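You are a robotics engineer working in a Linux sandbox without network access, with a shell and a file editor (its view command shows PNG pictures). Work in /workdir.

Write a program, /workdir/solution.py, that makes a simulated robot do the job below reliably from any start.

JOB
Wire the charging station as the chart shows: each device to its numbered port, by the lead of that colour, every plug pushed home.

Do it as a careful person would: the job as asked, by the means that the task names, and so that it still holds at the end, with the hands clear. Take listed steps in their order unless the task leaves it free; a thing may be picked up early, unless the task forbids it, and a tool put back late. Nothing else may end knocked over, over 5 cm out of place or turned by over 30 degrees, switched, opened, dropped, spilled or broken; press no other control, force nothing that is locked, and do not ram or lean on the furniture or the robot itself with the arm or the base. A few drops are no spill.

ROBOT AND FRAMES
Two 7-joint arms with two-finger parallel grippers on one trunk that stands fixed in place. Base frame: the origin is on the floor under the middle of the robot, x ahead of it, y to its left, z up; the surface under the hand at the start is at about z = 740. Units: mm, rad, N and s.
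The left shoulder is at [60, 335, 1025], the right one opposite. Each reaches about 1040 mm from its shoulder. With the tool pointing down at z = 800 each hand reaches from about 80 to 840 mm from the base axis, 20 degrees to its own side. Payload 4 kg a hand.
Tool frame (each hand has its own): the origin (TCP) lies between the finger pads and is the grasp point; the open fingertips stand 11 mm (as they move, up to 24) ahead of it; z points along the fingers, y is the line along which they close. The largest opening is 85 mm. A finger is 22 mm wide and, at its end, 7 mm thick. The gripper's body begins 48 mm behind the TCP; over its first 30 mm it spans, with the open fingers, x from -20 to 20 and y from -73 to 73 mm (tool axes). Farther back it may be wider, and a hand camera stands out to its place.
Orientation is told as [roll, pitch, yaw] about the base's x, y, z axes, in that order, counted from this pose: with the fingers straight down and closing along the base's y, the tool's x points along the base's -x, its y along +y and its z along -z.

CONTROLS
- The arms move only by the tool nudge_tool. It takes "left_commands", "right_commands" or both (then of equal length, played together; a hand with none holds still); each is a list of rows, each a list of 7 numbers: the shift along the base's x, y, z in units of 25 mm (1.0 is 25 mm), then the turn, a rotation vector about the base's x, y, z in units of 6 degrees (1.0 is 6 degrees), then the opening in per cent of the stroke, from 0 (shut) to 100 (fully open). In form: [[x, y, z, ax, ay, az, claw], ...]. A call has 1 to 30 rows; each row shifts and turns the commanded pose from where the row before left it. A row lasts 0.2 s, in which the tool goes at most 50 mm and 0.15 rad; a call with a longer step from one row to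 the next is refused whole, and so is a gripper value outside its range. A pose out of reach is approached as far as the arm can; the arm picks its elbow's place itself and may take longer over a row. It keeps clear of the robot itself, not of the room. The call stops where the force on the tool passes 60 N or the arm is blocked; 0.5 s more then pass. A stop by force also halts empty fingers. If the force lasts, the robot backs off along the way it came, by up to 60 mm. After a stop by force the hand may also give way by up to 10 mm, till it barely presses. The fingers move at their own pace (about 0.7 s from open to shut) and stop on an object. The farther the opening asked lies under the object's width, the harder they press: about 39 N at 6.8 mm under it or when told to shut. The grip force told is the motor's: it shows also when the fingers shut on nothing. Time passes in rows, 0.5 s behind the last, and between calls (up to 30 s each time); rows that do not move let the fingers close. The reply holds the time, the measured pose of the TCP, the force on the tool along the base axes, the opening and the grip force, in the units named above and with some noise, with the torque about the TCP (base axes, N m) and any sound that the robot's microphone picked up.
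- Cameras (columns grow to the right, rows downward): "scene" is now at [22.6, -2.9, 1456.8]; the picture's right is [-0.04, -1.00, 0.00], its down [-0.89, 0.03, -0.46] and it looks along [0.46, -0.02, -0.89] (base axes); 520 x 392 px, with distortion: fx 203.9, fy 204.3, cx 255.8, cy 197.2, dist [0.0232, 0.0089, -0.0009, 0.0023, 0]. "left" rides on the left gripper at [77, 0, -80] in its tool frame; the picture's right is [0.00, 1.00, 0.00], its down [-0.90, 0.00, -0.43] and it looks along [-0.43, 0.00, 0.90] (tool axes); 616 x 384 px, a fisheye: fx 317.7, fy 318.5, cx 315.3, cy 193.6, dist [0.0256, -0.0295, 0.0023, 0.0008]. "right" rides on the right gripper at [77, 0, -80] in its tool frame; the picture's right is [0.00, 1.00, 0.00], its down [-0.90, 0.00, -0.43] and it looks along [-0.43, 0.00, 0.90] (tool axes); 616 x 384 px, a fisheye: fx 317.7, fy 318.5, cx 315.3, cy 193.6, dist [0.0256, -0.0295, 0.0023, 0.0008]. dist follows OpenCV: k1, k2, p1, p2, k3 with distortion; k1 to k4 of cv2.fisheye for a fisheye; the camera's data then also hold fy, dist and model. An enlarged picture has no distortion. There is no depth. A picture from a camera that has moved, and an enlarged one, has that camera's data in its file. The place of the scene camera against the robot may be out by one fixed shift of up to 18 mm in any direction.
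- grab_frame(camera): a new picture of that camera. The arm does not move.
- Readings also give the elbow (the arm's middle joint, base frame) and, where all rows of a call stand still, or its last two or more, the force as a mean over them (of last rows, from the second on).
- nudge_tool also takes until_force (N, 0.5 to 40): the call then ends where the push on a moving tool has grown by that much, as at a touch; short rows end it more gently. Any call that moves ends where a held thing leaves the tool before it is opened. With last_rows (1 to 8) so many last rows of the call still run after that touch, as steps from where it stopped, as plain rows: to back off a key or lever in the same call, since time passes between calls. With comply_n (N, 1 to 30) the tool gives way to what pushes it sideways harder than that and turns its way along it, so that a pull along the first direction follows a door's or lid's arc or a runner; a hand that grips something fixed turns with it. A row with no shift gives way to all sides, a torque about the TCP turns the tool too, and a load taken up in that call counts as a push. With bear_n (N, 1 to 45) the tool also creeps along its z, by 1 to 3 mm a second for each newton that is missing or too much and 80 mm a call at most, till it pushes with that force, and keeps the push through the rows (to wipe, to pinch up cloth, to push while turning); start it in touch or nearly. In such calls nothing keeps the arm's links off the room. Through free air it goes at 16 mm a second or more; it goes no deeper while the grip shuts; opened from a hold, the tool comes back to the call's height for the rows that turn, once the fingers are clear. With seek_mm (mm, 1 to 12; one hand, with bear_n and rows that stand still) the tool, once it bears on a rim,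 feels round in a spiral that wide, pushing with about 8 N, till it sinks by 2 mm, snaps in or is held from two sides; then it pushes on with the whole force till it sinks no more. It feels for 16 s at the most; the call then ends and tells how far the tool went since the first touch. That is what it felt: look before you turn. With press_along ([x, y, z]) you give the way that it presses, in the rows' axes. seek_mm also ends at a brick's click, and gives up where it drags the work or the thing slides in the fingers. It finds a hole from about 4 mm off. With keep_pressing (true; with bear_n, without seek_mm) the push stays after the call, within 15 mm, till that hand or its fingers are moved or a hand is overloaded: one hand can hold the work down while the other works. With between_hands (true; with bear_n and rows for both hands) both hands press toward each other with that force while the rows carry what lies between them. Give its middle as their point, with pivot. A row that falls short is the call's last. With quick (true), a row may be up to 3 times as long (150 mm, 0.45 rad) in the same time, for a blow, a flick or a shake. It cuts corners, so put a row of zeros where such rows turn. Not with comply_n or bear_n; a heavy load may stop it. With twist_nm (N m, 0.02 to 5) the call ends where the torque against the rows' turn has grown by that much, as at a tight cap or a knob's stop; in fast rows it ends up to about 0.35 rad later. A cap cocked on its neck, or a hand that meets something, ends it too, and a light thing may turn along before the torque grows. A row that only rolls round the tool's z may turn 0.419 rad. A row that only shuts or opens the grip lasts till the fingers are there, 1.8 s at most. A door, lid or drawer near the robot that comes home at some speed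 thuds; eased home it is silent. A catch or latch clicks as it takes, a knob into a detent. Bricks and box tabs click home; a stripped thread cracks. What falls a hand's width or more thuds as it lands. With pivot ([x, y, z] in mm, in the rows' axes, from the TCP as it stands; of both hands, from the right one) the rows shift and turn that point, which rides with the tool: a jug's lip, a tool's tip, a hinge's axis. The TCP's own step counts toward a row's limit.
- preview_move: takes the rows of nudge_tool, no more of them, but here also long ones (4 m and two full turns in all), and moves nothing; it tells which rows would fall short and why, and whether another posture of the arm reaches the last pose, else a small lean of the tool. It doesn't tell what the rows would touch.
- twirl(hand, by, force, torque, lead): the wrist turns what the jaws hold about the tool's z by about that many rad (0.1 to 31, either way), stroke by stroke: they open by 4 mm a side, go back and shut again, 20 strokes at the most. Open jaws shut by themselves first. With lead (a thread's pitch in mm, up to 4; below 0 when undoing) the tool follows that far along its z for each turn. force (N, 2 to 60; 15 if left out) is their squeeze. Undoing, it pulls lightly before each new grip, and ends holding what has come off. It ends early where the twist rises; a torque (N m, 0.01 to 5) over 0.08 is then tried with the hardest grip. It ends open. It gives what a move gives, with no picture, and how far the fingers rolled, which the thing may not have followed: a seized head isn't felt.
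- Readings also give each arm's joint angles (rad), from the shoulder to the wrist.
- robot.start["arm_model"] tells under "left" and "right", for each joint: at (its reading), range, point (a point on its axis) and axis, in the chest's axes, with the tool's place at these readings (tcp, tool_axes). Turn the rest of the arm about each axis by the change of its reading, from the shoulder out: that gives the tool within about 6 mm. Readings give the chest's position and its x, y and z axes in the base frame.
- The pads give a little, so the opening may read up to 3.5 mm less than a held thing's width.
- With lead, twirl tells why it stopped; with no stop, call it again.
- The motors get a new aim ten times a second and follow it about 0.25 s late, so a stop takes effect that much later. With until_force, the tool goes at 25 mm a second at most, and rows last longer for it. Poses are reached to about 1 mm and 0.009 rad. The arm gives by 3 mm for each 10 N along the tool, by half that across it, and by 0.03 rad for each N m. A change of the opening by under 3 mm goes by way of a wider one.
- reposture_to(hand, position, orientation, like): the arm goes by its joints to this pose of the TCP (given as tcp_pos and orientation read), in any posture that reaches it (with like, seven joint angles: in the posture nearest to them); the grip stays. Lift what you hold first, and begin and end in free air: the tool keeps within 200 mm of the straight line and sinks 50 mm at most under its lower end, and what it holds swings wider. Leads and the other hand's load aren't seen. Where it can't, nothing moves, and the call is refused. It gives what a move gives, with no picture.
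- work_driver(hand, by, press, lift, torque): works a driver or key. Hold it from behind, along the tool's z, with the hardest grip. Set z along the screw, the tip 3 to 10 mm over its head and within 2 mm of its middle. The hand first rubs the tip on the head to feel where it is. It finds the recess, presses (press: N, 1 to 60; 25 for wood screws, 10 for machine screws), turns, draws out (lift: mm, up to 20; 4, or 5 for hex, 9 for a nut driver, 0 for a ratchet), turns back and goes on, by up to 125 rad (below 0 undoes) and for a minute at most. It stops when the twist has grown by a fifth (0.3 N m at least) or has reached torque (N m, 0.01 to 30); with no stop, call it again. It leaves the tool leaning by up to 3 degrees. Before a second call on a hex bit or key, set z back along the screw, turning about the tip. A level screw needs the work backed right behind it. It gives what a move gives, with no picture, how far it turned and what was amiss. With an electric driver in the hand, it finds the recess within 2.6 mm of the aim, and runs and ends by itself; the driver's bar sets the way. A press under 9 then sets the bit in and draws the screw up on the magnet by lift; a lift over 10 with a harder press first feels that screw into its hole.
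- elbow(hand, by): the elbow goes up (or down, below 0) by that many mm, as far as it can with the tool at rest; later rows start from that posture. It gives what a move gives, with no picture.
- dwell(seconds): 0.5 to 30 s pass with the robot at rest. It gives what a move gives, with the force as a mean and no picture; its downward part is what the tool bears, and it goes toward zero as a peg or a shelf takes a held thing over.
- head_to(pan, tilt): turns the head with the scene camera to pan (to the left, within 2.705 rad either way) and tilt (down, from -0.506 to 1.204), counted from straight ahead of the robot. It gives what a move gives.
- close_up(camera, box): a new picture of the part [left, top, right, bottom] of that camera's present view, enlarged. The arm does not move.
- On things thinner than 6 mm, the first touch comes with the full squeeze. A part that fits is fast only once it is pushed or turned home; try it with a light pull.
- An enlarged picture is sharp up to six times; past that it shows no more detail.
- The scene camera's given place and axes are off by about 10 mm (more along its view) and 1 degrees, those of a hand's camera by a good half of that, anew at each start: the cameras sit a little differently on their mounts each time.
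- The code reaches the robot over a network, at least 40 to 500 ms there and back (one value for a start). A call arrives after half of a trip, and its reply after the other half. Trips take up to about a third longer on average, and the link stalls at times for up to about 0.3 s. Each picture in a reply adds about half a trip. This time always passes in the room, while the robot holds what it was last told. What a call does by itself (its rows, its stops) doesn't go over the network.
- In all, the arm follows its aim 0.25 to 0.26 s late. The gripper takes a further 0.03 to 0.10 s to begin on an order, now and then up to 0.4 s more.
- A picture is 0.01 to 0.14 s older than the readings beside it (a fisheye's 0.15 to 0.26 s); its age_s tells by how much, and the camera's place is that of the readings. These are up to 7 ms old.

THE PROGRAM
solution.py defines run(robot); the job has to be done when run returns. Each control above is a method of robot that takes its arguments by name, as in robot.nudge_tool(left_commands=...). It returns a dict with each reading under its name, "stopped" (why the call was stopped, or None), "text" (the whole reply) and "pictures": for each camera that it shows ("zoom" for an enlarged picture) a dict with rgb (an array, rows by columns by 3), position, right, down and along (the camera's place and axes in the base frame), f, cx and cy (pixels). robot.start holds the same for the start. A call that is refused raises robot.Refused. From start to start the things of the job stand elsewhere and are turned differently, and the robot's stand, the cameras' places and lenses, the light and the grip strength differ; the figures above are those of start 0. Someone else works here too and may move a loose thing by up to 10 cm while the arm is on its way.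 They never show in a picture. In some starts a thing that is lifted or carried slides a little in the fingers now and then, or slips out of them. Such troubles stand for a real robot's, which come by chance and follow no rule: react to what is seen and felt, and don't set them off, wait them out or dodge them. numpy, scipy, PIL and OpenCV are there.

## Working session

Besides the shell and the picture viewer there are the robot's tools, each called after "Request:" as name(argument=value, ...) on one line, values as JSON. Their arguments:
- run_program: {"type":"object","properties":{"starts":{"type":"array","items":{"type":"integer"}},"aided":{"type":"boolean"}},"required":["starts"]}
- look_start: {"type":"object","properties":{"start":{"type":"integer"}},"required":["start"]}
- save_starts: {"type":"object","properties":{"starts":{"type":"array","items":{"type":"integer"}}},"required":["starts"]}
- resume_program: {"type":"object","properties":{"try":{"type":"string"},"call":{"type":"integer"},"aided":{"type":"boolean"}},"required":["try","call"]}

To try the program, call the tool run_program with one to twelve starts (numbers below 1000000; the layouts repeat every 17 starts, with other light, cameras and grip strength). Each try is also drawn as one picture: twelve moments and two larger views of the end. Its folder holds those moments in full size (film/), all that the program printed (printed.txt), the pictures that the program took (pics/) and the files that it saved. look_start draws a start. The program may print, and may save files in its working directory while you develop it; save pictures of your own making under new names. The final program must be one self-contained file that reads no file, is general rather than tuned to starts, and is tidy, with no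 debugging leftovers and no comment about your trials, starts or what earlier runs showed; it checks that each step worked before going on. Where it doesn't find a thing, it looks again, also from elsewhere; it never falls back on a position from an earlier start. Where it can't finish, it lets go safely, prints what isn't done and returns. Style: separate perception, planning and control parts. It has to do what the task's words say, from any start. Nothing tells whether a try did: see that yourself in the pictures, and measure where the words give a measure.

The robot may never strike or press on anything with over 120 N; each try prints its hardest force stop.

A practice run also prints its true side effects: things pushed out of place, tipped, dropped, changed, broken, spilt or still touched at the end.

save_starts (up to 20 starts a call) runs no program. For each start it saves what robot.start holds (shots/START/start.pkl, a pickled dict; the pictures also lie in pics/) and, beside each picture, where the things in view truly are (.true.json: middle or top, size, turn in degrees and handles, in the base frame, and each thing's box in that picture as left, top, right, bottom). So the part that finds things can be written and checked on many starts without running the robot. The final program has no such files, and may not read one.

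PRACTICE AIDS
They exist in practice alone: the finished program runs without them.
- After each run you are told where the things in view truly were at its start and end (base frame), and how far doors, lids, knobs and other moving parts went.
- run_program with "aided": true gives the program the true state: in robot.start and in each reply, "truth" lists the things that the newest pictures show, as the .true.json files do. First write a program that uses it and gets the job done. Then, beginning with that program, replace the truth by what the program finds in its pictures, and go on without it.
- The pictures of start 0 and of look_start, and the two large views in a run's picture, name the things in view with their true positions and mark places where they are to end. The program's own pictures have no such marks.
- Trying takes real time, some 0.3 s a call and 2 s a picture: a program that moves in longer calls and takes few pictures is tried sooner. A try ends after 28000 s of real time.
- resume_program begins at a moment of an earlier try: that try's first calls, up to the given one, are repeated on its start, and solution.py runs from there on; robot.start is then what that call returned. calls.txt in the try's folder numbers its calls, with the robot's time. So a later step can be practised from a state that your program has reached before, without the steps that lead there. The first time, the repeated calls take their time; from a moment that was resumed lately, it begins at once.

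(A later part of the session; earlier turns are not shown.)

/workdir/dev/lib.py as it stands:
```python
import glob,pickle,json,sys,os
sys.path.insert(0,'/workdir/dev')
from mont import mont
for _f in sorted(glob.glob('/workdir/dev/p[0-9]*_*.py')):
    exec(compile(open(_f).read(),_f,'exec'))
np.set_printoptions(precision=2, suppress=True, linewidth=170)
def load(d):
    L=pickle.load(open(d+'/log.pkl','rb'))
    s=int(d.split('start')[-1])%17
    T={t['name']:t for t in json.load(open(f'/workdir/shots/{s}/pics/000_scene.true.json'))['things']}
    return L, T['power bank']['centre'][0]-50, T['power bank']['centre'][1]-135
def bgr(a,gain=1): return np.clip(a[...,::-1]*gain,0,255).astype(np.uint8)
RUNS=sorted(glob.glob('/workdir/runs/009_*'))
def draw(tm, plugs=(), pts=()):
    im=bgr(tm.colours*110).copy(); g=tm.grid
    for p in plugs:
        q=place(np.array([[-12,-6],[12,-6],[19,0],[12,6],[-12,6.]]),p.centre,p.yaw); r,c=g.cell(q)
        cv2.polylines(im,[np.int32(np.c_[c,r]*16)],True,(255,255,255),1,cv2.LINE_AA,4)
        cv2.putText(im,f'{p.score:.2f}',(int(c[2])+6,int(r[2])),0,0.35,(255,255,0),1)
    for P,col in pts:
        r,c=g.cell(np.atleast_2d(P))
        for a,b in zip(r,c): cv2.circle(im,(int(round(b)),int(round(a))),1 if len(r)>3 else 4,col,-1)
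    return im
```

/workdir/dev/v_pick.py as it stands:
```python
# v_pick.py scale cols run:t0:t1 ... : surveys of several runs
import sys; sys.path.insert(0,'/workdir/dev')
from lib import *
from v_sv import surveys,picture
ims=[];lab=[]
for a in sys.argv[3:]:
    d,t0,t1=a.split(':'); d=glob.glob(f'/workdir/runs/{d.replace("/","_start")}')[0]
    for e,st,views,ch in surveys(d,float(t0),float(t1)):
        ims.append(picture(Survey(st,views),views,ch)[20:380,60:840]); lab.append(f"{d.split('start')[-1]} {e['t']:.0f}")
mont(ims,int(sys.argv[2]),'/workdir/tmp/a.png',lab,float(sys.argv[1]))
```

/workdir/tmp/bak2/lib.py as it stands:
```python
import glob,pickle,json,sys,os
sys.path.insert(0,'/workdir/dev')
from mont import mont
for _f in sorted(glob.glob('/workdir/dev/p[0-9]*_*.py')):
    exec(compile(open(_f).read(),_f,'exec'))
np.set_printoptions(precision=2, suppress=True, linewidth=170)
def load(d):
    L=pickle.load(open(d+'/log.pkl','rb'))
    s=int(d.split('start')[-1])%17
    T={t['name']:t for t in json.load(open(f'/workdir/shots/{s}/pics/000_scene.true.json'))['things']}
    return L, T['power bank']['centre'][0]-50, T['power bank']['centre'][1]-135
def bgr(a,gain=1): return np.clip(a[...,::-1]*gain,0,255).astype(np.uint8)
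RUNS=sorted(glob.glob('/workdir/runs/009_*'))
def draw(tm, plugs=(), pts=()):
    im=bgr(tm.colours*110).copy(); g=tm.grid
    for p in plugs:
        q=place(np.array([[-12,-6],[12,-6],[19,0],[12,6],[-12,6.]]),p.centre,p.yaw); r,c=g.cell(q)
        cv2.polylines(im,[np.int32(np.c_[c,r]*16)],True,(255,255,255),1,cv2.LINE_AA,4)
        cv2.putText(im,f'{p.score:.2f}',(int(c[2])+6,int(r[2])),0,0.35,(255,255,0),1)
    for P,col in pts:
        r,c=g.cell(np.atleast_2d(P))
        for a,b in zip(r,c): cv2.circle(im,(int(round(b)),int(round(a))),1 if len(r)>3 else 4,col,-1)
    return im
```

Request:
run_program(starts=[103,104,108,110,122,125,127,132,139,158,167,179], aided=true)

```text
start 103: the program ran to its end; ended at 709 s after 405 calls; force stops 0; side effects: none; picture: runs/029_start103/film.png
truly, at the start (base frame, mm): red lead middle [312.0, -17.0, 742.0]; red plug middle [411.0, 45.0, 744.0], turned -73.0 degrees; red plug middle [436.0, -5.0, 744.0], turned -75.0 degrees; blue lead middle [373.0, -288.0, 742.0]; blue plug middle [482.0, -238.0, 744.0], turned -79.0 degrees; blue plug middle [493.0, -293.0, 744.0], turned -79.0 degrees; yellow lead middle [379.0, 158.0, 742.0]; yellow plug middle [488.0, 207.0, 744.0], turned -79.0 degrees; yellow plug middle [499.0, 152.0, 744.0], turned -79.0 degrees; green lead middle [300.0, -34.0, 745.0]; green plug middle [431.0, -49.0, 744.0], turned -100.0 degrees; green plug middle [383.0, -102.0, 744.0], turned -105.0 degrees; power bank middle [590.0, 125.0, 768.0], turned -90.0 degrees; loan phone middle [612.0, 225.0, 768.0], turned -90.0 degrees; travel speaker middle [583.0, -145.0, 775.0], turned -90.0 degrees; pocket router middle [589.0, -245.0, 768.0], turned -90.0 degrees
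truly, at the end (base frame, mm): red lead middle [424.0, 116.0, 754.0]; red plug middle [528.0, 225.0, 768.0], turned -90.0 degrees; red plug middle [528.0, 8.0, 768.0], turned -90.0 degrees; blue lead middle [413.0, 78.0, 755.0]; blue plug middle [528.0, 125.0, 768.0], turned -90.0 degrees; blue plug middle [528.0, 44.0, 768.0], turned -90.0 degrees; yellow lead middle [413.0, -101.0, 755.0]; yellow plug middle [528.0, -64.0, 768.0], turned -90.0 degrees; yellow plug middle [528.0, -145.0, 768.0], turned -90.0 degrees; green lead middle [424.0, -136.0, 754.0]; green plug middle [528.0, -28.0, 768.0], turned -90.0 degrees; green plug middle [528.0, -245.0, 768.0], turned -90.0 degrees; switch module middle [296.0, 551.0, 752.0], turned -93.0 degrees; switch module middle [296.0, 604.0, 752.0], turned -86.0 degrees; scrap tray middle [335.0, -480.0, 755.0], turned -90.0 degrees; earpiece speaker middle [350.0, -610.0, 749.0], turned -90.0 degrees
All eight plugs are home.

start 104: the program ran to its end; ended at 797 s after 426 calls; force stops 0; side effects: none; picture: runs/029_start104/film.png
truly, at the start (base frame, mm): red lead middle [431.0, 156.0, 742.0]; red plug middle [548.0, 184.0, 744.0], turned -90.0 degrees; red plug middle [547.0, 128.0, 744.0], turned -90.0 degrees; blue lead middle [371.0, -118.0, 742.0]; blue plug middle [489.0, -95.0, 744.0], turned -92.0 degrees; blue plug middle [487.0, -151.0, 744.0], turned -92.0 degrees; yellow lead middle [451.0, 256.0, 742.0]; yellow plug middle [564.0, 295.0, 744.0], turned -84.0 degrees; yellow plug middle [570.0, 240.0, 744.0], turned -84.0 degrees; green lead middle [467.0, -16.0, 742.0]; green plug middle [575.0, 37.0, 744.0], turned -77.0 degrees; green plug middle [587.0, -17.0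, 744.0], turned -77.0 degrees; cover frame middle [430.0, 460.0, 747.0], turned -92.0 degrees; cover frame middle [560.0, 460.0, 747.0], turned -87.0 degrees; travel speaker middle [683.0, -95.0, 775.0], turned -90.0 degrees; loan phone middle [712.0, 275.0, 768.0], turned -90.0 degrees
truly, at the end (base frame, mm): red lead middle [523.0, 166.0, 753.0]; red plug middle [628.0, 274.0, 768.0], turned -90.0 degrees; red plug middle [628.0, 58.0, 768.0], turned -90.0 degrees; blue lead middle [513.0, 130.0, 755.0]; blue plug middle [628.0, 175.0, 768.0], turned -90.0 degrees; blue plug middle [628.0, 94.0, 768.0], turned -90.0 degrees; yellow lead middle [513.0, -51.0, 755.0]; yellow plug middle [628.0, -13.0, 768.0], turned -90.0 degrees; yellow plug middle [628.0, -94.0, 768.0], turned -90.0 degrees; green lead middle [524.0, -86.0, 754.0]; green plug middle [628.0, 22.0, 768.0], turned -90.0 degrees; green plug middle [628.0, -194.0, 768.0], turned -90.0 degrees; switch module middle [396.0, 601.0, 752.0], turned -93.0 degrees; earpiece speaker middle [450.0, -560.0, 749.0], turned -90.0 degrees; switch module middle [396.0, 654.0, 752.0], turned -86.0 degrees; cover frame middle [430.0, 460.0, 747.0], turned -92.0 degrees
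All eight plugs are home.

start 108: the program ran to its end; ended at 808 s after 455 calls; force stops 0; side effects: none; picture: runs/029_start108/film.png
truly, at the start (base frame, mm): red lead middle [286.0, 31.0, 742.0]; red plug middle [390.0, 91.0, 744.0], turned -74.0 degrees; red plug middle [406.0, 37.0, 744.0], turned -74.0 degrees; blue lead middle [332.0, -299.0, 742.0]; blue plug middle [413.0, -211.0, 744.0], turned -56.0 degrees; blue plug middle [444.0, -257.0, 744.0], turned -56.0 degrees; yellow lead middle [327.0, 147.0, 742.0]; yellow plug middle [425.0, 216.0, 744.0], turned -68.0 degrees; yellow plug middle [446.0, 164.0, 744.0], turned -68.0 degrees; green lead middle [319.0, -172.0, 742.0]; green plug middle [424.0, -114.0, 744.0], turned -75.0 degrees; green plug middle [439.0, -168.0, 744.0], turned -75.0 degrees; pocket router middle [539.0, -245.0, 768.0], turned -90.0 degrees; travel speaker middle [533.0, -145.0, 775.0], turned -90.0 degrees; loan phone middle [562.0, 225.0, 768.0], turned -90.0 degrees; power bank middle [540.0, 125.0, 768.0], turned -90.0 degrees
truly, at the end (base frame, mm): red lead middle [373.0, 116.0, 754.0]; red plug middle [478.0, 225.0, 768.0], turned -90.0 degrees; red plug middle [478.0, 8.0, 768.0], turned -90.0 degrees; blue lead middle [363.0, 79.0, 755.0]; blue plug middle [478.0, 125.0, 768.0], turned -90.0 degrees; blue plug middle [478.0, 44.0, 768.0], turned -90.0 degrees; yellow lead middle [363.0, -102.0, 754.0]; yellow plug middle [478.0, -64.0, 768.0], turned -90.0 degrees; yellow plug middle [478.0, -145.0, 768.0], turned -90.0 degrees; green lead middle [374.0, -137.0, 754.0]; green plug middle [478.0, -28.0, 768.0], turned -90.0 degrees; green plug middle [478.0, -245.0, 768.0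], turned -90.0 degrees; wide rocker middle [332.0, 518.0, 744.0], turned -93.0 degrees; wide rocker middle [332.0, 582.0, 744.0], turned -94.0 degrees; switch module middle [246.0, 551.0, 752.0], turned -93.0 degrees; earpiece speaker middle [300.0, -610.0, 749.0], turned -90.0 degrees
All eight plugs are home.

start 110: the program ran to its end; ended at 1066 s after 571 calls; force stops 0; side effects: none; picture: runs/029_start110/film.png
truly, at the start (base frame, mm): red lead middle [431.0, 30.0, 742.0]; red plug middle [510.0, 120.0, 744.0], turned -55.0 degrees; red plug middle [542.0, 75.0, 744.0], turned -55.0 degrees; blue lead middle [351.0, -201.0, 742.0]; blue plug middle [469.0, -182.0, 744.0], turned -94.0 degrees; blue plug middle [465.0, -238.0, 744.0], turned -94.0 degrees; yellow lead middle [378.0, 241.0, 742.0]; yellow plug middle [497.0, 227.0, 744.0], turned -110.0 degrees; yellow plug middle [478.0, 175.0, 744.0], turned -110.0 degrees; green lead middle [424.0, -116.0, 742.0]; green plug middle [541.0, -89.0, 744.0], turned -91.0 degrees; green plug middle [540.0, -145.0, 744.0], turned -91.0 degrees; loan phone middle [662.0, 225.0, 768.0], turned -90.0 degrees; power bank middle [640.0, 125.0, 768.0], turned -90.0 degrees; pocket router middle [639.0, -245.0, 768.0], turned -90.0 degrees; travel speaker middle [633.0, -145.0, 775.0], turned -90.0 degrees
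truly, at the end (base frame, mm): red lead middle [474.0, 115.0, 752.0]; red plug middle [578.0, 224.0, 768.0], turned -90.0 degrees; red plug middle [578.0, 8.0, 768.0], turned -90.0 degrees; blue lead middle [442.0, 33.0, 777.0]; blue plug middle [455.0, 124.0, 747.0], turned -59.0 degrees; blue plug middle [578.0, 44.0, 768.0], turned -90.0 degrees; yellow lead middle [463.0, -100.0, 754.0]; yellow plug middle [578.0, -63.0, 768.0], turned -90.0 degrees; yellow plug middle [578.0, -144.0, 768.0], turned -90.0 degrees; green lead middle [474.0, -135.0, 753.0]; green plug middle [578.0, -28.0, 768.0], turned -90.0 degrees; green plug middle [578.0, -244.0, 768.0], turned -90.0 degrees; switch module middle [346.0, 551.0, 752.0], turned -93.0 degrees; switch module middle [346.0, 604.0, 752.0], turned -86.0 degrees; scrap tray middle [385.0, -480.0, 755.0], turned -90.0 degrees; earpiece speaker middle [400.0, -610.0, 749.0], turned -90.0 degrees
Not done: the blue plug is not home in device 2 from the left.

start 122: the program ran to its end; ended at 811 s after 433 calls; force stops 0; side effects: none; picture: runs/029_start122/film.png
truly, at the start (base frame, mm): red lead middle [360.0, -22.0, 742.0]; red plug middle [477.0, 4.0, 744.0], turned -91.0 degrees; red plug middle [476.0, -52.0, 744.0], turned -91.0 degrees; blue lead middle [323.0, -348.0, 742.0]; blue plug middle [419.0, -276.0, 744.0], turned -67.0 degrees; blue plug middle [441.0, -328.0, 744.0], turned -67.0 degrees; yellow lead middle [375.0, 75.0, 742.0]; yellow plug middle [479.0, 134.0, 744.0], turned -74.0 degrees; yellow plug middle [495.0, 80.0, 744.0], turned -74.0 degrees; green lead middle [353.0, -191.0, 742.0]; green plug middle [445.0, -115.0, 744.0], turned -64.0 degrees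; green plug middle [469.0, -165.0, 744.0], turned -64.0 degrees; pocket router middle [589.0, -345.0, 768.0], turned -90.0 degrees; travel speaker middle [583.0, -245.0, 775.0], turned -90.0 degrees; power bank middle [590.0, 25.0, 768.0], turned -90.0 degrees; scrap tray middle [335.0, -580.0, 755.0], turned -90.0 degrees
truly, at the end (base frame, mm): red lead middle [424.0, 16.0, 754.0]; red plug middle [528.0, 125.0, 768.0], turned -90.0 degrees; red plug middle [528.0, -92.0, 768.0], turned -90.0 degrees; blue lead middle [413.0, -20.0, 755.0]; blue plug middle [528.0, 25.0, 768.0], turned -90.0 degrees; blue plug middle [528.0, -55.0, 768.0], turned -90.0 degrees; yellow lead middle [413.0, -202.0, 754.0]; yellow plug middle [528.0, -164.0, 768.0], turned -90.0 degrees; yellow plug middle [528.0, -244.0, 768.0], turned -90.0 degrees; green lead middle [424.0, -236.0, 753.0]; green plug middle [528.0, -128.0, 768.0], turned -90.0 degrees; green plug middle [528.0, -344.0, 768.0], turned -90.0 degrees; switch module middle [296.0, 557.0, 752.0], turned -92.0 degrees; scrap tray middle [335.0, -580.0, 755.0], turned -90.0 degrees; switch module middle [296.0, 504.0, 752.0], turned -86.0 degrees; switch module middle [296.0, 610.0, 752.0], turned -85.0 degrees
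All eight plugs are home.

start 125: the program ran to its end; ended at 730 s after 413 calls; force stops 0; side effects: none; picture: runs/029_start125/film.png
truly, at the start (base frame, mm): red lead middle [286.0, 31.0, 742.0]; red plug middle [390.0, 91.0, 744.0], turned -74.0 degrees; red plug middle [406.0, 37.0, 744.0], turned -74.0 degrees; blue lead middle [332.0, -299.0, 742.0]; blue plug middle [413.0, -211.0, 744.0], turned -56.0 degrees; blue plug middle [444.0, -257.0, 744.0], turned -56.0 degrees; yellow lead middle [327.0, 147.0, 742.0]; yellow plug middle [425.0, 216.0, 744.0], turned -68.0 degrees; yellow plug middle [446.0, 164.0, 744.0], turned -68.0 degrees; green lead middle [319.0, -172.0, 742.0]; green plug middle [424.0, -114.0, 744.0], turned -75.0 degrees; green plug middle [439.0, -168.0, 744.0], turned -75.0 degrees; power bank middle [540.0, 125.0, 768.0], turned -90.0 degrees; loan phone middle [562.0, 225.0, 768.0], turned -90.0 degrees; pocket router middle [539.0, -245.0, 768.0], turned -90.0 degrees; travel speaker middle [533.0, -145.0, 775.0], turned -90.0 degrees
truly, at the end (base frame, mm): red lead middle [374.0, 117.0, 753.0]; red plug middle [478.0, 226.0, 768.0], turned -90.0 degrees; red plug middle [478.0, 8.0, 768.0], turned -90.0 degrees; blue lead middle [363.0, 79.0, 754.0]; blue plug middle [478.0, 124.0, 768.0], turned -90.0 degrees; blue plug middle [478.0, 44.0, 768.0], turned -90.0 degrees; yellow lead middle [363.0, -101.0, 755.0]; yellow plug middle [478.0, -64.0, 768.0], turned -90.0 degrees; yellow plug middle [478.0, -145.0, 768.0], turned -90.0 degrees; green lead middle [374.0, -136.0, 754.0]; green plug middle [478.0, -28.0, 768.0], turned -90.0 degrees; green plug middle [478.0, -245.0, 768.0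], turned -90.0 degrees; wide rocker middle [332.0, 518.0, 744.0], turned -93.0 degrees; wide rocker middle [332.0, 582.0, 744.0], turned -94.0 degrees; earpiece speaker middle [300.0, -610.0, 749.0], turned -90.0 degrees; scrap tray middle [285.0, -480.0, 755.0], turned -90.0 degrees
All eight plugs are home.

start 127: the program ran to its end; ended at 1005 s after 519 calls; force stops 0; side effects: none; picture: runs/029_start127/film.png
truly, at the start (base frame, mm): red lead middle [431.0, 30.0, 742.0]; red plug middle [510.0, 120.0, 744.0], turned -55.0 degrees; red plug middle [542.0, 75.0, 744.0], turned -55.0 degrees; blue lead middle [351.0, -201.0, 742.0]; blue plug middle [469.0, -182.0, 744.0], turned -94.0 degrees; blue plug middle [465.0, -238.0, 744.0], turned -94.0 degrees; yellow lead middle [378.0, 240.0, 742.0]; yellow plug middle [497.0, 227.0, 744.0], turned -110.0 degrees; yellow plug middle [478.0, 174.0, 744.0], turned -110.0 degrees; green lead middle [424.0, -116.0, 742.0]; green plug middle [541.0, -89.0, 744.0], turned -91.0 degrees; green plug middle [540.0, -145.0, 744.0], turned -91.0 degrees; power bank middle [640.0, 125.0, 768.0], turned -90.0 degrees; travel speaker middle [633.0, -145.0, 775.0], turned -90.0 degrees; pocket router middle [639.0, -245.0, 768.0], turned -90.0 degrees; loan phone middle [662.0, 225.0, 768.0], turned -90.0 degrees
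truly, at the end (base frame, mm): red lead middle [473.0, 116.0, 754.0]; red plug middle [578.0, 225.0, 768.0], turned -90.0 degrees; red plug middle [578.0, 8.0, 768.0], turned -90.0 degrees; blue lead middle [480.0, 83.0, 789.0]; blue plug middle [578.0, 125.0, 768.0], turned -90.0 degrees; blue plug middle [578.0, 44.0, 768.0], turned -90.0 degrees; yellow lead middle [463.0, -101.0, 755.0]; yellow plug middle [578.0, -64.0, 768.0], turned -90.0 degrees; yellow plug middle [578.0, -145.0, 768.0], turned -90.0 degrees; green lead middle [474.0, -136.0, 753.0]; green plug middle [578.0, -28.0, 768.0], turned -90.0 degrees; green plug middle [578.0, -244.0, 768.0], turned -90.0 degrees; switch module middle [346.0, 551.0, 752.0], turned -93.0 degrees; switch module middle [346.0, 604.0, 752.0], turned -86.0 degrees; scrap tray middle [385.0, -480.0, 755.0], turned -90.0 degrees; earpiece speaker middle [400.0, -610.0, 749.0], turned -90.0 degrees
All eight plugs are home.

start 132: the program ran to its end; ended at 1116 s after 541 calls; force stops 0; side effects: none; picture: runs/029_start132/film.png
truly, at the start (base frame, mm): red lead middle [333.0, -126.0, 743.0]; red plug middle [418.0, -40.0, 744.0], turned -57.0 degrees; red plug middle [445.0, -86.0, 744.0], turned -60.0 degrees; blue lead middle [316.0, -313.0, 742.0]; blue plug middle [436.0, -318.0, 744.0], turned -106.0 degrees; blue plug middle [420.0, -372.0, 744.0], turned -106.0 degrees; yellow lead middle [302.0, -20.0, 742.0]; yellow plug middle [382.0, 70.0, 744.0], turned -55.0 degrees; yellow plug middle [414.0, 24.0, 744.0], turned -55.0 degrees; green lead middle [315.0, -180.0, 743.0]; green plug middle [436.0, -198.0, 744.0], turned -109.0 degrees; green plug middle [411.0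, -248.0, 744.0], turned -112.0 degrees; power bank middle [540.0, 25.0, 768.0], turned -90.0 degrees; pocket router middle [539.0, -345.0, 768.0], turned -90.0 degrees; loan phone middle [562.0, 125.0, 768.0], turned -90.0 degrees; travel speaker middle [533.0, -245.0, 775.0], turned -90.0 degrees
truly, at the end (base frame, mm): red lead middle [373.0, 17.0, 755.0]; red plug middle [478.0, -92.0, 768.0], turned 90.0 degrees; red plug middle [478.0, 125.0, 768.0], turned 90.0 degrees; blue lead middle [363.0, -21.0, 755.0]; blue plug middle [478.0, 24.0, 768.0], turned -90.0 degrees; blue plug middle [478.0, -56.0, 768.0], turned -90.0 degrees; yellow lead middle [363.0, -201.0, 755.0]; yellow plug middle [478.0, -164.0, 768.0], turned -90.0 degrees; yellow plug middle [478.0, -246.0, 768.0], turned -90.0 degrees; green lead middle [374.0, -236.0, 753.0]; green plug middle [478.0, -128.0, 768.0], turned -90.0 degrees; green plug middle [478.0, -345.0, 768.0], turned -90.0 degrees; scrap tray middle [285.0, -580.0, 755.0], turned -90.0 degrees; switch module middle [246.0, 557.0, 752.0], turned -92.0 degrees; switch module middle [246.0, 504.0, 752.0], turned -86.0 degrees; wide rocker middle [332.0, 482.0, 744.0], turned -94.0 degrees
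All eight plugs are home.

start 139: the program ran to its end; ended at 804 s after 430 calls; force stops 0; side effects: none; picture: runs/029_start139/film.png
truly, at the start (base frame, mm): red lead middle [360.0, -22.0, 742.0]; red plug middle [477.0, 4.0, 744.0], turned -91.0 degrees; red plug middle [476.0, -52.0, 744.0], turned -91.0 degrees; blue lead middle [323.0, -348.0, 742.0]; blue plug middle [419.0, -276.0, 744.0], turned -67.0 degrees; blue plug middle [441.0, -328.0, 744.0], turned -67.0 degrees; yellow lead middle [375.0, 75.0, 742.0]; yellow plug middle [479.0, 134.0, 744.0], turned -74.0 degrees; yellow plug middle [495.0, 80.0, 744.0], turned -74.0 degrees; green lead middle [353.0, -191.0, 742.0]; green plug middle [445.0, -115.0, 744.0], turned -64.0 degrees; green plug middle [469.0, -165.0, 744.0], turned -64.0 degrees; power bank middle [590.0, 25.0, 768.0], turned -90.0 degrees; travel speaker middle [583.0, -245.0, 775.0], turned -90.0 degrees; pocket router middle [589.0, -345.0, 768.0], turned -90.0 degrees; loan phone middle [612.0, 125.0, 768.0], turned -90.0 degrees
truly, at the end (base frame, mm): red lead middle [423.0, 16.0, 753.0]; red plug middle [528.0, 124.0, 768.0], turned -90.0 degrees; red plug middle [528.0, -92.0, 768.0], turned -90.0 degrees; blue lead middle [413.0, -21.0, 755.0]; blue plug middle [528.0, 24.0, 768.0], turned -90.0 degrees; blue plug middle [528.0, -55.0, 768.0], turned -90.0 degrees; yellow lead middle [413.0, -202.0, 753.0]; yellow plug middle [528.0, -164.0, 768.0], turned -90.0 degrees; yellow plug middle [528.0, -245.0, 767.0], turned -90.0 degrees; green lead middle [424.0, -236.0, 754.0]; green plug middle [528.0, -128.0, 768.0], turned -90.0 degrees; green plug middle [528.0, -344.0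, 768.0], turned -90.0 degrees; switch module middle [296.0, 557.0, 752.0], turned -92.0 degrees; switch module middle [296.0, 504.0, 752.0], turned -86.0 degrees; switch module middle [296.0, 610.0, 752.0], turned -85.0 degrees; scrap tray middle [335.0, -580.0, 755.0], turned -90.0 degrees
All eight plugs are home.

start 158: the program ran to its end; ended at 820 s after 434 calls; force stops 0; side effects: none; picture: runs/029_start158/film.png
truly, at the start (base frame, mm): red lead middle [346.0, -40.0, 742.0]; red plug middle [435.0, 40.0, 744.0], turned -62.0 degrees; red plug middle [462.0, -9.0, 744.0], turned -62.0 degrees; blue lead middle [331.0, -278.0, 743.0]; blue plug middle [451.0, -268.0, 744.0], turned -92.0 degrees; blue plug middle [441.0, -319.0, 744.0], turned -100.0 degrees; yellow lead middle [263.0, 97.0, 742.0]; yellow plug middle [380.0, 69.0, 744.0], turned -117.0 degrees; yellow plug middle [354.0, 19.0, 744.0], turned -117.0 degrees; green lead middle [336.0, -205.0, 743.0]; green plug middle [443.0, -144.0, 744.0], turned -74.0 degrees; green plug middle [453.0, -200.0, 744.0], turned -73.0 degrees; pocket router middle [589.0, -295.0, 768.0], turned -90.0 degrees; travel speaker middle [583.0, -195.0, 775.0], turned -90.0 degrees; earpiece cap middle [600.0, -570.0, 752.0], turned -90.0 degrees; scrap tray middle [335.0, -530.0, 755.0], turned -90.0 degrees
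truly, at the end (base frame, mm): red lead middle [424.0, 66.0, 754.0]; red plug middle [528.0, 175.0, 768.0], turned -90.0 degrees; red plug middle [528.0, -42.0, 768.0], turned -90.0 degrees; blue lead middle [413.0, 34.0, 755.0]; blue plug middle [528.0, 75.0, 768.0], turned -90.0 degrees; blue plug middle [528.0, -6.0, 768.0], turned -90.0 degrees; yellow lead middle [413.0, -150.0, 755.0]; yellow plug middle [528.0, -114.0, 768.0], turned -90.0 degrees; yellow plug middle [528.0, -195.0, 768.0], turned -90.0 degrees; green lead middle [424.0, -186.0, 754.0]; green plug middle [528.0, -78.0, 768.0], turned -90.0 degrees; green plug middle [528.0, -295.0, 768.0], turned -90.0 degrees; scrap tray middle [335.0, -530.0, 755.0], turned -90.0 degrees; switch module middle [296.0, 554.0, 752.0], turned -86.0 degrees; switch module middle [296.0, 501.0, 752.0], turned -93.0 degrees; switch module middle [296.0, 607.0, 752.0], turned -92.0 degrees
All eight plugs are home.

start 167: the program ran to its end; ended at 900 s after 475 calls; force stops 0; side effects: none; picture: runs/029_start167/film.png
truly, at the start (base frame, mm): red lead middle [413.0, -76.0, 742.0]; red plug middle [514.0, -11.0, 744.0], turned -71.0 degrees; red plug middle [532.0, -64.0, 744.0], turned -71.0 degrees; blue lead middle [438.0, -239.0, 743.0]; blue plug middle [553.0, -272.0, 744.0], turned -119.0 degrees; blue plug middle [525.0, -322.0, 744.0], turned -119.0 degrees; yellow lead middle [380.0, 77.0, 742.0]; yellow plug middle [500.0, 83.0, 744.0], turned -101.0 degrees; yellow plug middle [489.0, 28.0, 744.0], turned -101.0 degrees; green lead middle [414.0, -260.0, 744.0]; green plug middle [503.0, -178.0, 745.0], turned -62.0 degrees; green plug middle [528.0, -228.0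, 745.0], turned -60.0 degrees; pocket router middle [639.0, -345.0, 768.0], turned -90.0 degrees; travel speaker middle [633.0, -245.0, 775.0], turned -90.0 degrees; scrap tray middle [385.0, -580.0, 755.0], turned -90.0 degrees; power bank middle [640.0, 25.0, 768.0], turned -90.0 degrees
truly, at the end (base frame, mm): red lead middle [473.0, 12.0, 754.0]; red plug middle [578.0, 124.0, 768.0], turned -90.0 degrees; red plug middle [578.0, -91.0, 768.0], turned -90.0 degrees; blue lead middle [463.0, -16.0, 755.0]; blue plug middle [578.0, 24.0, 768.0], turned -90.0 degrees; blue plug middle [578.0, -55.0, 768.0], turned -90.0 degrees; yellow lead middle [463.0, -202.0, 754.0]; yellow plug middle [578.0, -164.0, 768.0], turned -90.0 degrees; yellow plug middle [578.0, -245.0, 768.0], turned -90.0 degrees; green lead middle [474.0, -236.0, 753.0]; green plug middle [578.0, -128.0, 768.0], turned -90.0 degrees; green plug middle [578.0, -345.0, 768.0], turned -90.0 degrees; switch module middle [346.0, 557.0, 752.0], turned -92.0 degrees; switch module middle [346.0, 504.0, 752.0], turned -86.0 degrees; scrap tray middle [385.0, -580.0, 755.0], turned -90.0 degrees; switch module middle [346.0, 610.0, 752.0], turned -85.0 degrees
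All eight plugs are home.

start 179: the program ran to its end; ended at 813 s after 454 calls; force stops 0; side effects: none; picture: runs/029_start179/film.png
truly, at the start (base frame, mm): red lead middle [352.0, 45.0, 743.0]; red plug middle [448.0, 118.0, 744.0], turned -65.0 degrees; red plug middle [470.0, 65.0, 744.0], turned -66.0 degrees; blue lead middle [316.0, -141.0, 742.0]; blue plug middle [434.0, -162.0, 744.0], turned -114.0 degrees; blue plug middle [412.0, -213.0, 744.0], turned -114.0 degrees; yellow lead middle [386.0, 234.0, 742.0]; yellow plug middle [502.0, 267.0, 744.0], turned -87.0 degrees; yellow plug middle [504.0, 211.0, 744.0], turned -87.0 degrees; green lead middle [333.0, 33.0, 744.0]; green plug middle [451.0, 13.0, 745.0], turned -113.0 degrees; green plug middle [428.0, -39.0, 744.0], turned -113.0 degrees; power bank middle [590.0, 125.0, 768.0], turned -90.0 degrees; loan phone middle [612.0, 225.0, 768.0], turned -90.0 degrees; travel speaker middle [583.0, -145.0, 775.0], turned -90.0 degrees; pocket router middle [589.0, -245.0, 768.0], turned -90.0 degrees
truly, at the end (base frame, mm): red lead middle [424.0, 117.0, 754.0]; red plug middle [528.0, 226.0, 768.0], turned -90.0 degrees; red plug middle [528.0, 8.0, 768.0], turned -90.0 degrees; blue lead middle [413.0, 81.0, 755.0]; blue plug middle [528.0, 125.0, 768.0], turned -90.0 degrees; blue plug middle [528.0, 44.0, 768.0], turned -90.0 degrees; yellow lead middle [413.0, -101.0, 754.0]; yellow plug middle [528.0, -64.0, 768.0], turned -90.0 degrees; yellow plug middle [528.0, -145.0, 768.0], turned -90.0 degrees; green lead middle [424.0, -135.0, 754.0]; green plug middle [528.0, -28.0, 768.0], turned -90.0 degrees; green plug middle [528.0, -245.0, 768.0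], turned -90.0 degrees; switch module middle [296.0, 551.0, 752.0], turned -93.0 degrees; switch module middle [296.0, 604.0, 752.0], turned -86.0 degrees; scrap tray middle [335.0, -480.0, 755.0], turned -90.0 degrees; earpiece speaker middle [350.0, -610.0, 749.0], turned -90.0 degrees
All eight plugs are home.
```

```bash
cd /workdir; cat > dev/steps.sh <<'E'
#!/bin/bash
# steps.sh run start...
r=$1; shift
for s in "$@"; do echo "== $s"; grep -E 'choose|PRINT Try' runs/${r}_start$s/log.txt | sed -E 's/ reach 3.5//; s/ reach [0-9]{3}.0//; s/ open [0-9.]+//; s/ turn [03].[01]//; s/ choose//; s/the charger.s //; s/ from the left//; s/PRINT Trying again: /!/; s/stopped in row.*asked.*/FORCE/; s/ left / L /; s/ right / R /; s/^ *([0-9]+)\.[0-9]/\1/' | tr '\n' ';' | sed -E 's/ +/ /g' | cut -c1-2000; echo; done
E
chmod +x dev/steps.sh; dev/steps.sh 029 110 127 132; python dev/v_pick.py 0.64 3 029/110:250:1100 029/127:400:1100
```

```text
== 110
64 L red [-50 83] -> port 2;112 L red [-83 128] -> device 1;160 R green [-52 -78] -> port 3;205 R green [ -50 -133] -> device 4;252 L yellow [-296 274] -> ([-296, -75], 0.15) LIFT;306 R yellow [-106 -9] -> port 4;352 R yellow [ -68 -122] -> device 3;395 R blue [-326 -180] -> ([-287, 92], 0.15) LIFT;425 !the R arm did not arrive: out of reach.;452 L blue [-104 18] reach 39.0 -> ([-157, -15], 0.4);488 L blue [-126 -2] -> port 1;505 !the fingers did not close on the blue lead alone.;514 L blue [-122 77] -> device 2;555 L blue [-281 85] -> ([-279, 60], 0.3) LIFT;561 !the blue cable is not where it was seen.;568 L blue [-275 75] -> ([-271, 27], 0.45) LIFT;573 !the blue cable is not where it was seen.;580 L blue [-265 104] -> ([-287, 155], -0.15) LIFT;632 L blue [-209 171] reach 35.0 -> ([-124, 153], 0.17);671 L blue [-235 52] -> ([-296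, 107], -0.3) LIFT;680 !the blue cable is not where it was seen.;689 L blue [-256 50] -> ([-296, 76], -0.15) LIFT;695 !there is no room for the fingers at the blue lead.;702 L blue [-120 151] -> device 2;752 L blue [-187 119] -> port 1 CROWDED;794 L blue [-149 30] -> port 1;834 L blue [-130 13] -> port 1;880 L blue [-146 36] -> port 1;921 L blue [-138 16] -> port 1;937 !the fingers did not close on the blue lead alone.;946 L blue [-169 13] reach 35.0 -> ([-186, 18], 0.4);981 L blue [-160 31] -> port 1;1028 L blue [-205 98] reach 51.0 -> ([-176, 107], 0.4);

== 127
78 L red [-50 83] -> port 2;130 L red [-82 129] -> device 1;181 R green [-52 -78] -> port 3;234 R green [ -50 -133] -> device 4;286 L yellow [-295 275] -> ([-296, -75], 0.15) LIFT;344 R yellow [-108 -11] -> port 4;397 R yellow [ -63 -116] -> device 3;443 R blue [-326 -180] -> ([-287, 91], 0.15) LIFT;476 !the R arm did not arrive: out of reach.;505 L blue [-138 40] reach 39.0 -> ([-157, 104], 0.4);547 L blue [-124 119] -> device 2;564 !the fingers did not close on the blue lead alone.;572 L blue [-124 118] -> device 2;590 !the fingers did not close on the blue lead alone.;599 L blue [-153 105] reach 35.0 -> ([-138, 121], 0.4);640 L blue [-109 133] -> device 2;658 !the fingers did not close on the blue lead alone.;667 L blue [-109 132] -> device 2;713 L blue [-114 23] reach 43.0 -> ([-121, 96], -0.4);754 L blue [-88 82] -> port 1;771 !the fingers did not close on the blue lead alone.;780 L blue [-88 82] -> port 1;

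== 132
93 L green [-256 -44] -> ([-287, -204], 0.45) LIFT;175 L green [-286 -215] -> ([-271, -124], 0.45) LIFT;242 R green [-118 -13] -> port 3;304 R green [ -54 -105] -> device 4;357 R red [-150 -137] -> ([-287, 100], -0.3) LIFT;422 L red [-294 92] -> ([-279, 132], -0.45) LIFT;485 R red [-131 -7] -> port 2;538 L red [-49 86] -> device 1;605 L yellow [-262 43] -> ([-296, -76], 0.15) LIFT;666 R yellow [-111 -15] -> port 4;717 R yellow [ -58 -103] -> device 3;765 L blue [-258 -174] -> ([-287, 92], 0.15) LIFT;825 R blue [-87 73] -> port 1;877 L blue [-93 176] -> device 2;
```

View /workdir/tmp/a.png

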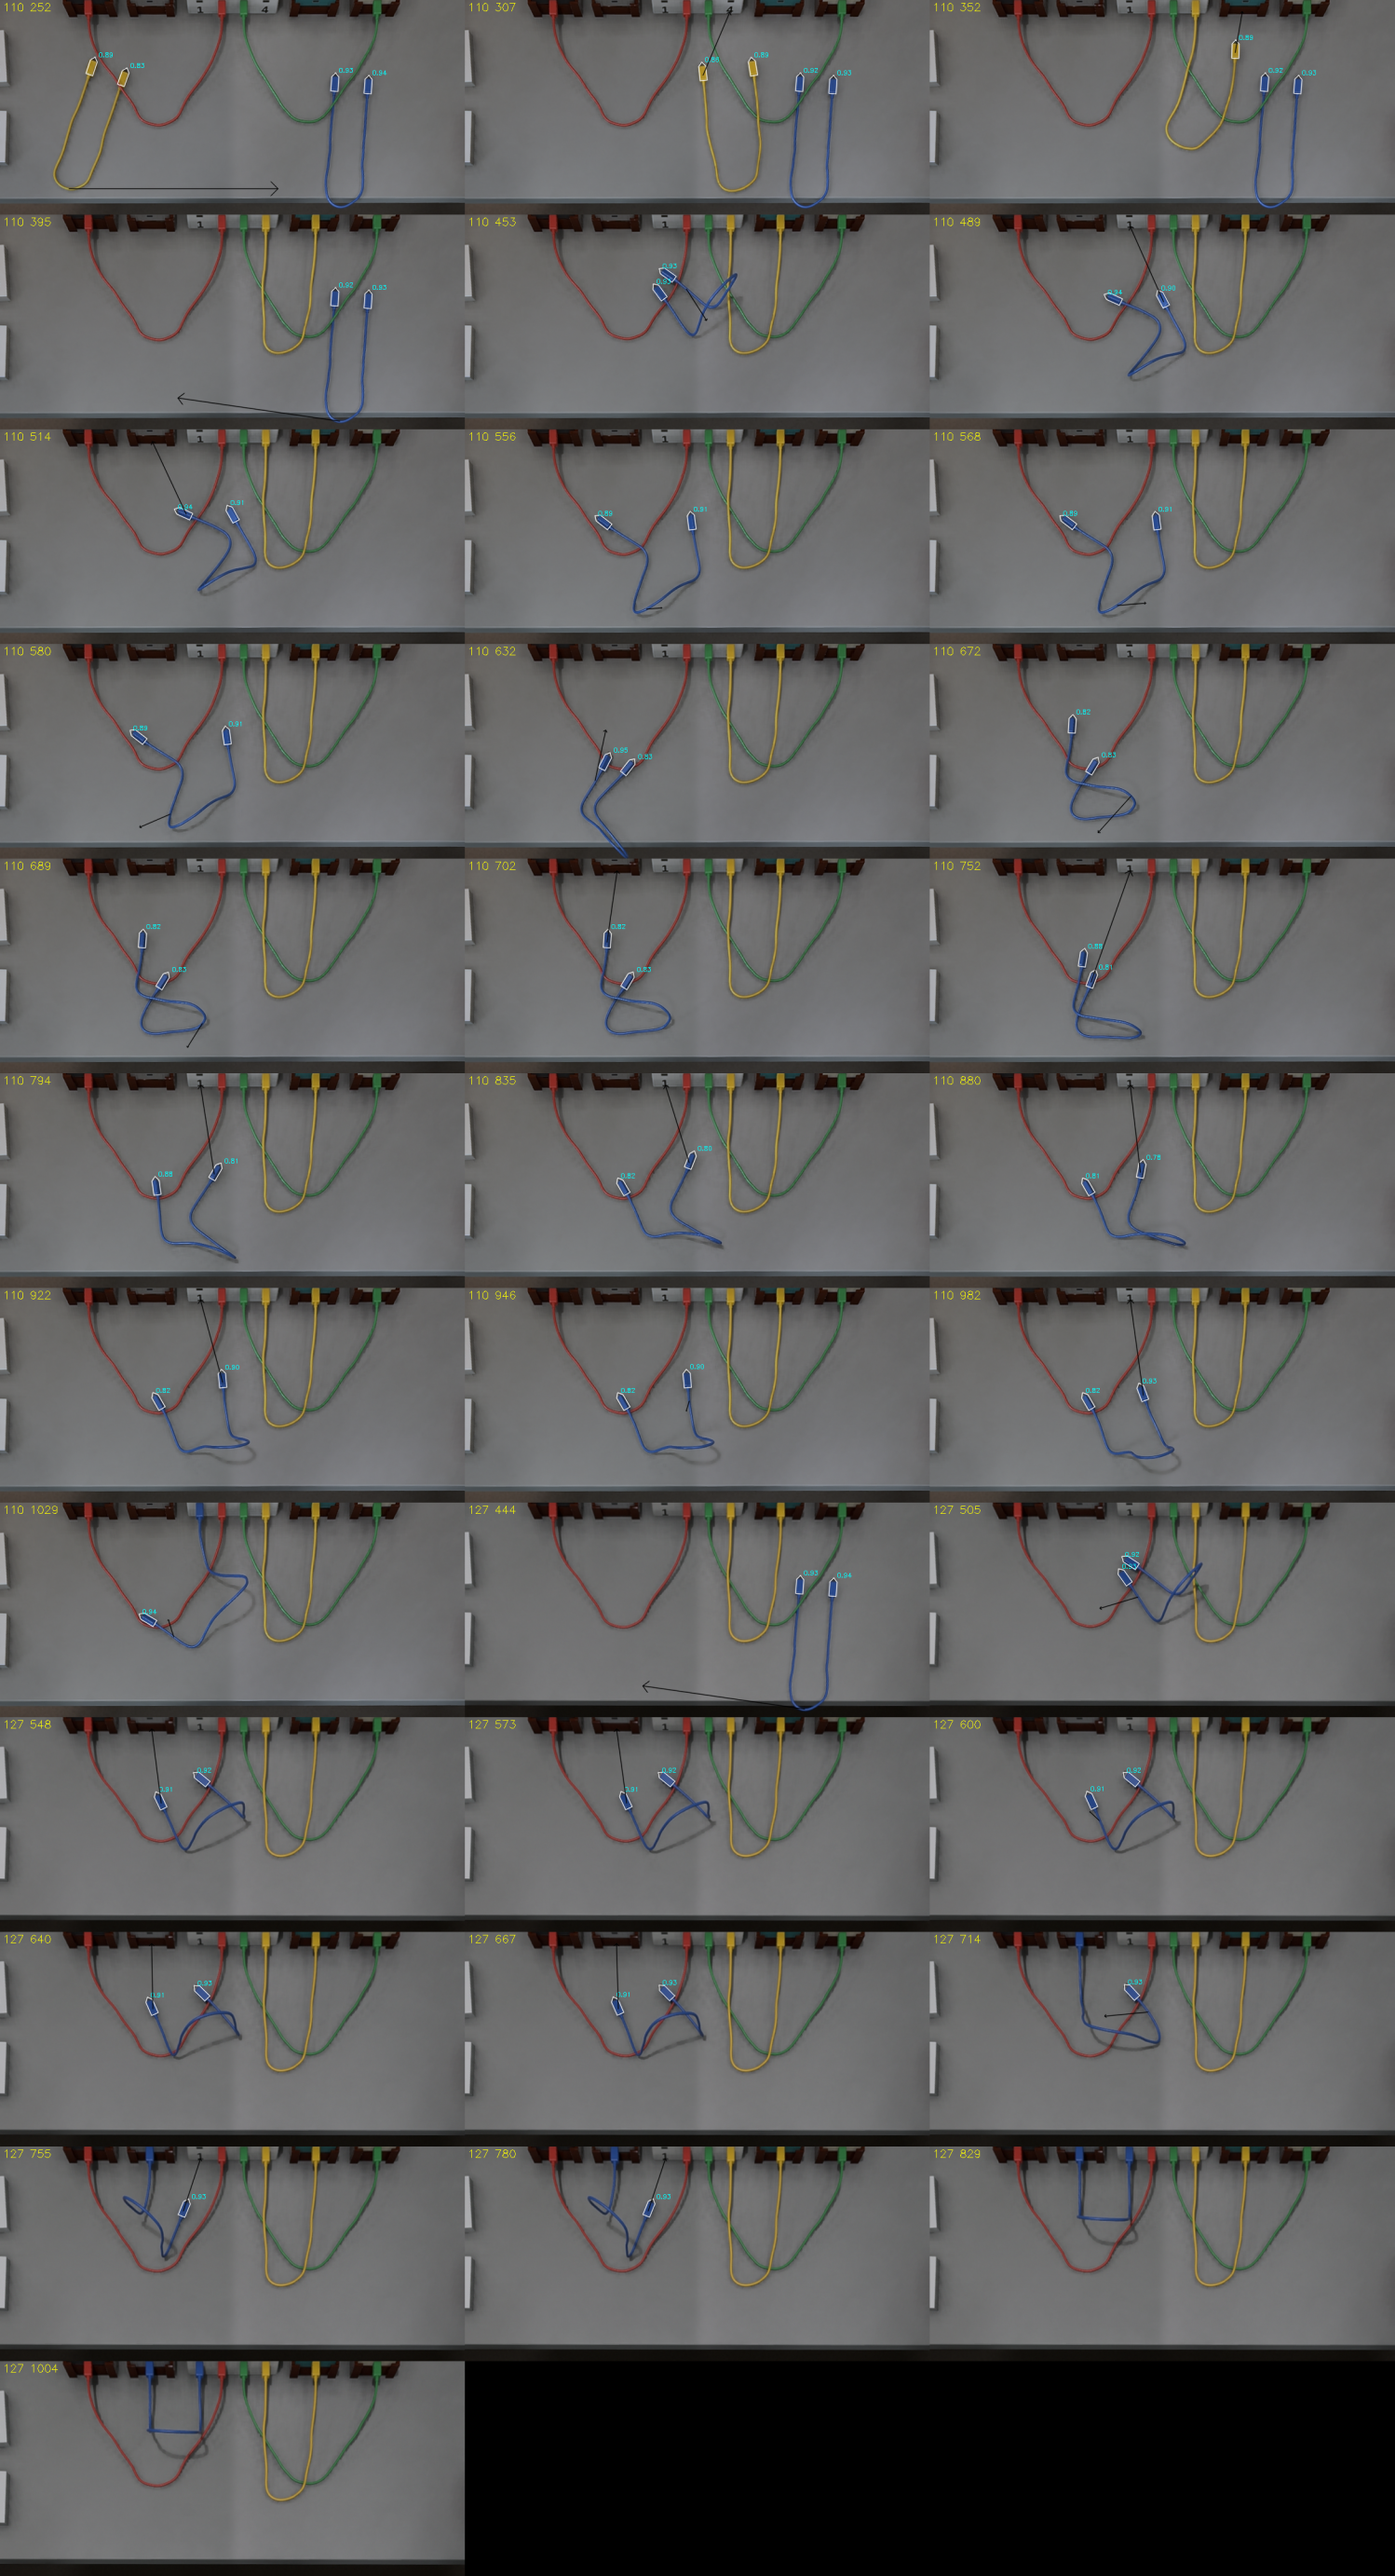

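```bash
cd /workdir; f(){ echo "== $1"; awk -v a=$2 -v b=$3 '$1>=a && $1<=b' runs/029_start$1/log.txt | sed 's/array(//g; s/ \+/ /g' | cut -c1-200; }; f 110 392 452; f 110 495 506; grep -c "out of reach" runs/02[249]_*/log.txt | grep -v ':0'; ls runs/029_start110; grep -n -i "reach" runs/029_start110/calls.txt | head -5 | cut -c1-300
```

```text
== 110
 395.0 #227 r [321.4, -542.7, 990.0] [0.005, -0.01, -0.609] F [-0.3, -0.3, -0.7] w 46.3 
 395.0 take_survey #229 R..RGYYG b[-124 -227]-4 b[-120 -171]-3
 395.0 choose right blue [-326 -180] reach 223.0 open 14.0 -> ([-287, 92], 0.15) LIFT turn 0.0
 400.0 #231 r [262.6, -237.7, 860.9] [0.006, -0.014, -1.593] F [0.3, -0.1, 0.2] w 14.4 
 400.0 check_grip [ 1.64 -0.09 0. ] 0.00 open 22.0
 401.9 #233 r [264.4, -191.4, 803.8] [0.004, -0.014, -1.593] F [-0.3, 0.6, 0.7] w 22.3 
 403.8 #234 r [263.0, -191.1, 775.9] [0.004, -0.014, -1.593] F [0.0, -0.3, -0.2] w 22.3 3 
 406.5 #235 r [264.3, -191.7, 764.2] [0.006, -0.014, -1.593] F [-1.3, -0.3, 0.1] w 22.3 3 stopped in row 10 (right hand): FORCE
 407.3 #236 r [263.5, -190.3, 765.3] [-0.002, 0.0, -1.593] F [0.2, -0.6, 0.4] w 22.3 
 408.8 #237 r [263.5, -190.5, 765.4] [-0.002, 0.0, -1.593] F [0.0, 0.2, 1.3] w 2.9 
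 420.6 #238 r [369.3, -204.7, 1021.8] [-0.002, 0.0, -1.593] F [-0.3, 0.5, -0.8] w 2.9 5.0 
 425.6 #239 r [553.4, 120.8, 1021.6] [0.002, 0.002, -1.311] F [0.1, -0.4, -0.5] w 2.9 
 425.6 PRINT Trying again: the right arm did not arrive: out of reach.
 428.2 #240 r [503.3, 120.7, 1021.3] [0.002, 0.002, -1.311] F [-1.2, 0.1, -0.6] w 2.9 10.0 
 434.9 #241 r [503.7, 121.3, 874.1] [0.002, 0.002, -1.309] F [-0.2, -0.2, -0.9] w 2.9 3 
 439.5 #242 r [504.9, 122.8, 776.8] [0.002, 0.002, -1.309] F [-1.3, 0.1, -0.5] w 2.9 3 
 442.4 #243 r [504.2, 121.9, 764.7] [0.002, 0.002, -1.309] F [0.2, 0.3, 1.5] w 2.9 3 stopped in row 11 (right hand): FORCE
 443.9 #244 r [504.6, 121.0, 764.8] [0.002, 0.002, -1.309] F [-0.5, -0.1, -0.3] w 14.9 
 445.5 #245 r [504.1, 121.8, 786.9] [0.002, 0.002, -1.311] F [-0.4, -1.4, -0.2] w 14.9 3 
 447.2 #246 r [504.0, 122.1, 787.0] [0.002, 0.002, -1.309] F [-0.9, -0.4, -0.3] w 45.9 
 448.4 #247 r [501.7, 122.7, 861.9] [0.002, 0.003, -1.309] F [0.9, -0.2, 0.1] w 45.9 
== 110
 496.9 #272 l [462.6, -10.2, 802.1] [0.003, 0.003, 0.487] F [-0.6, 0.3, -0.3] w 23.9 
 498.8 #273 l [463.2, -11.0, 773.2] [0.003, 0.003, 0.487] F [1.0, 0.6, -0.3] w 23.9 3 
 501.3 #274 l [462.5, -11.2, 764.0] [0.003, 0.003, 0.487] F [-0.6, 0.1, 0.9] w 23.9 3 stopped in row 9 (left hand): FORCE
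 502.1 #275 l [462.0, -12.3, 764.9] [-0.002, -0.003, 0.478] F [0.4, 0.4, -0.4] w 23.9 
 503.6 #276 l [462.1, -12.2, 765.0] [-0.002, -0.003, 0.478] F [-0.2, -0.4, -0.6] w 14.4 
 505.0 #277 l [462.1, -12.2, 765.0] [-0.002, -0.003, 0.478] F [-0.6, 1.0, 0.7] w 24.3 
 505.0 PRINT Trying again: the fingers did not close on the blue lead alone.
runs/022_start34/log.txt:1
runs/024_start47/log.txt:1
runs/029_start110/log.txt:1
runs/029_start127/log.txt:1
calls.txt
film
film.png
log.pkl
log.txt
pics
printed.txt
solution.py
```

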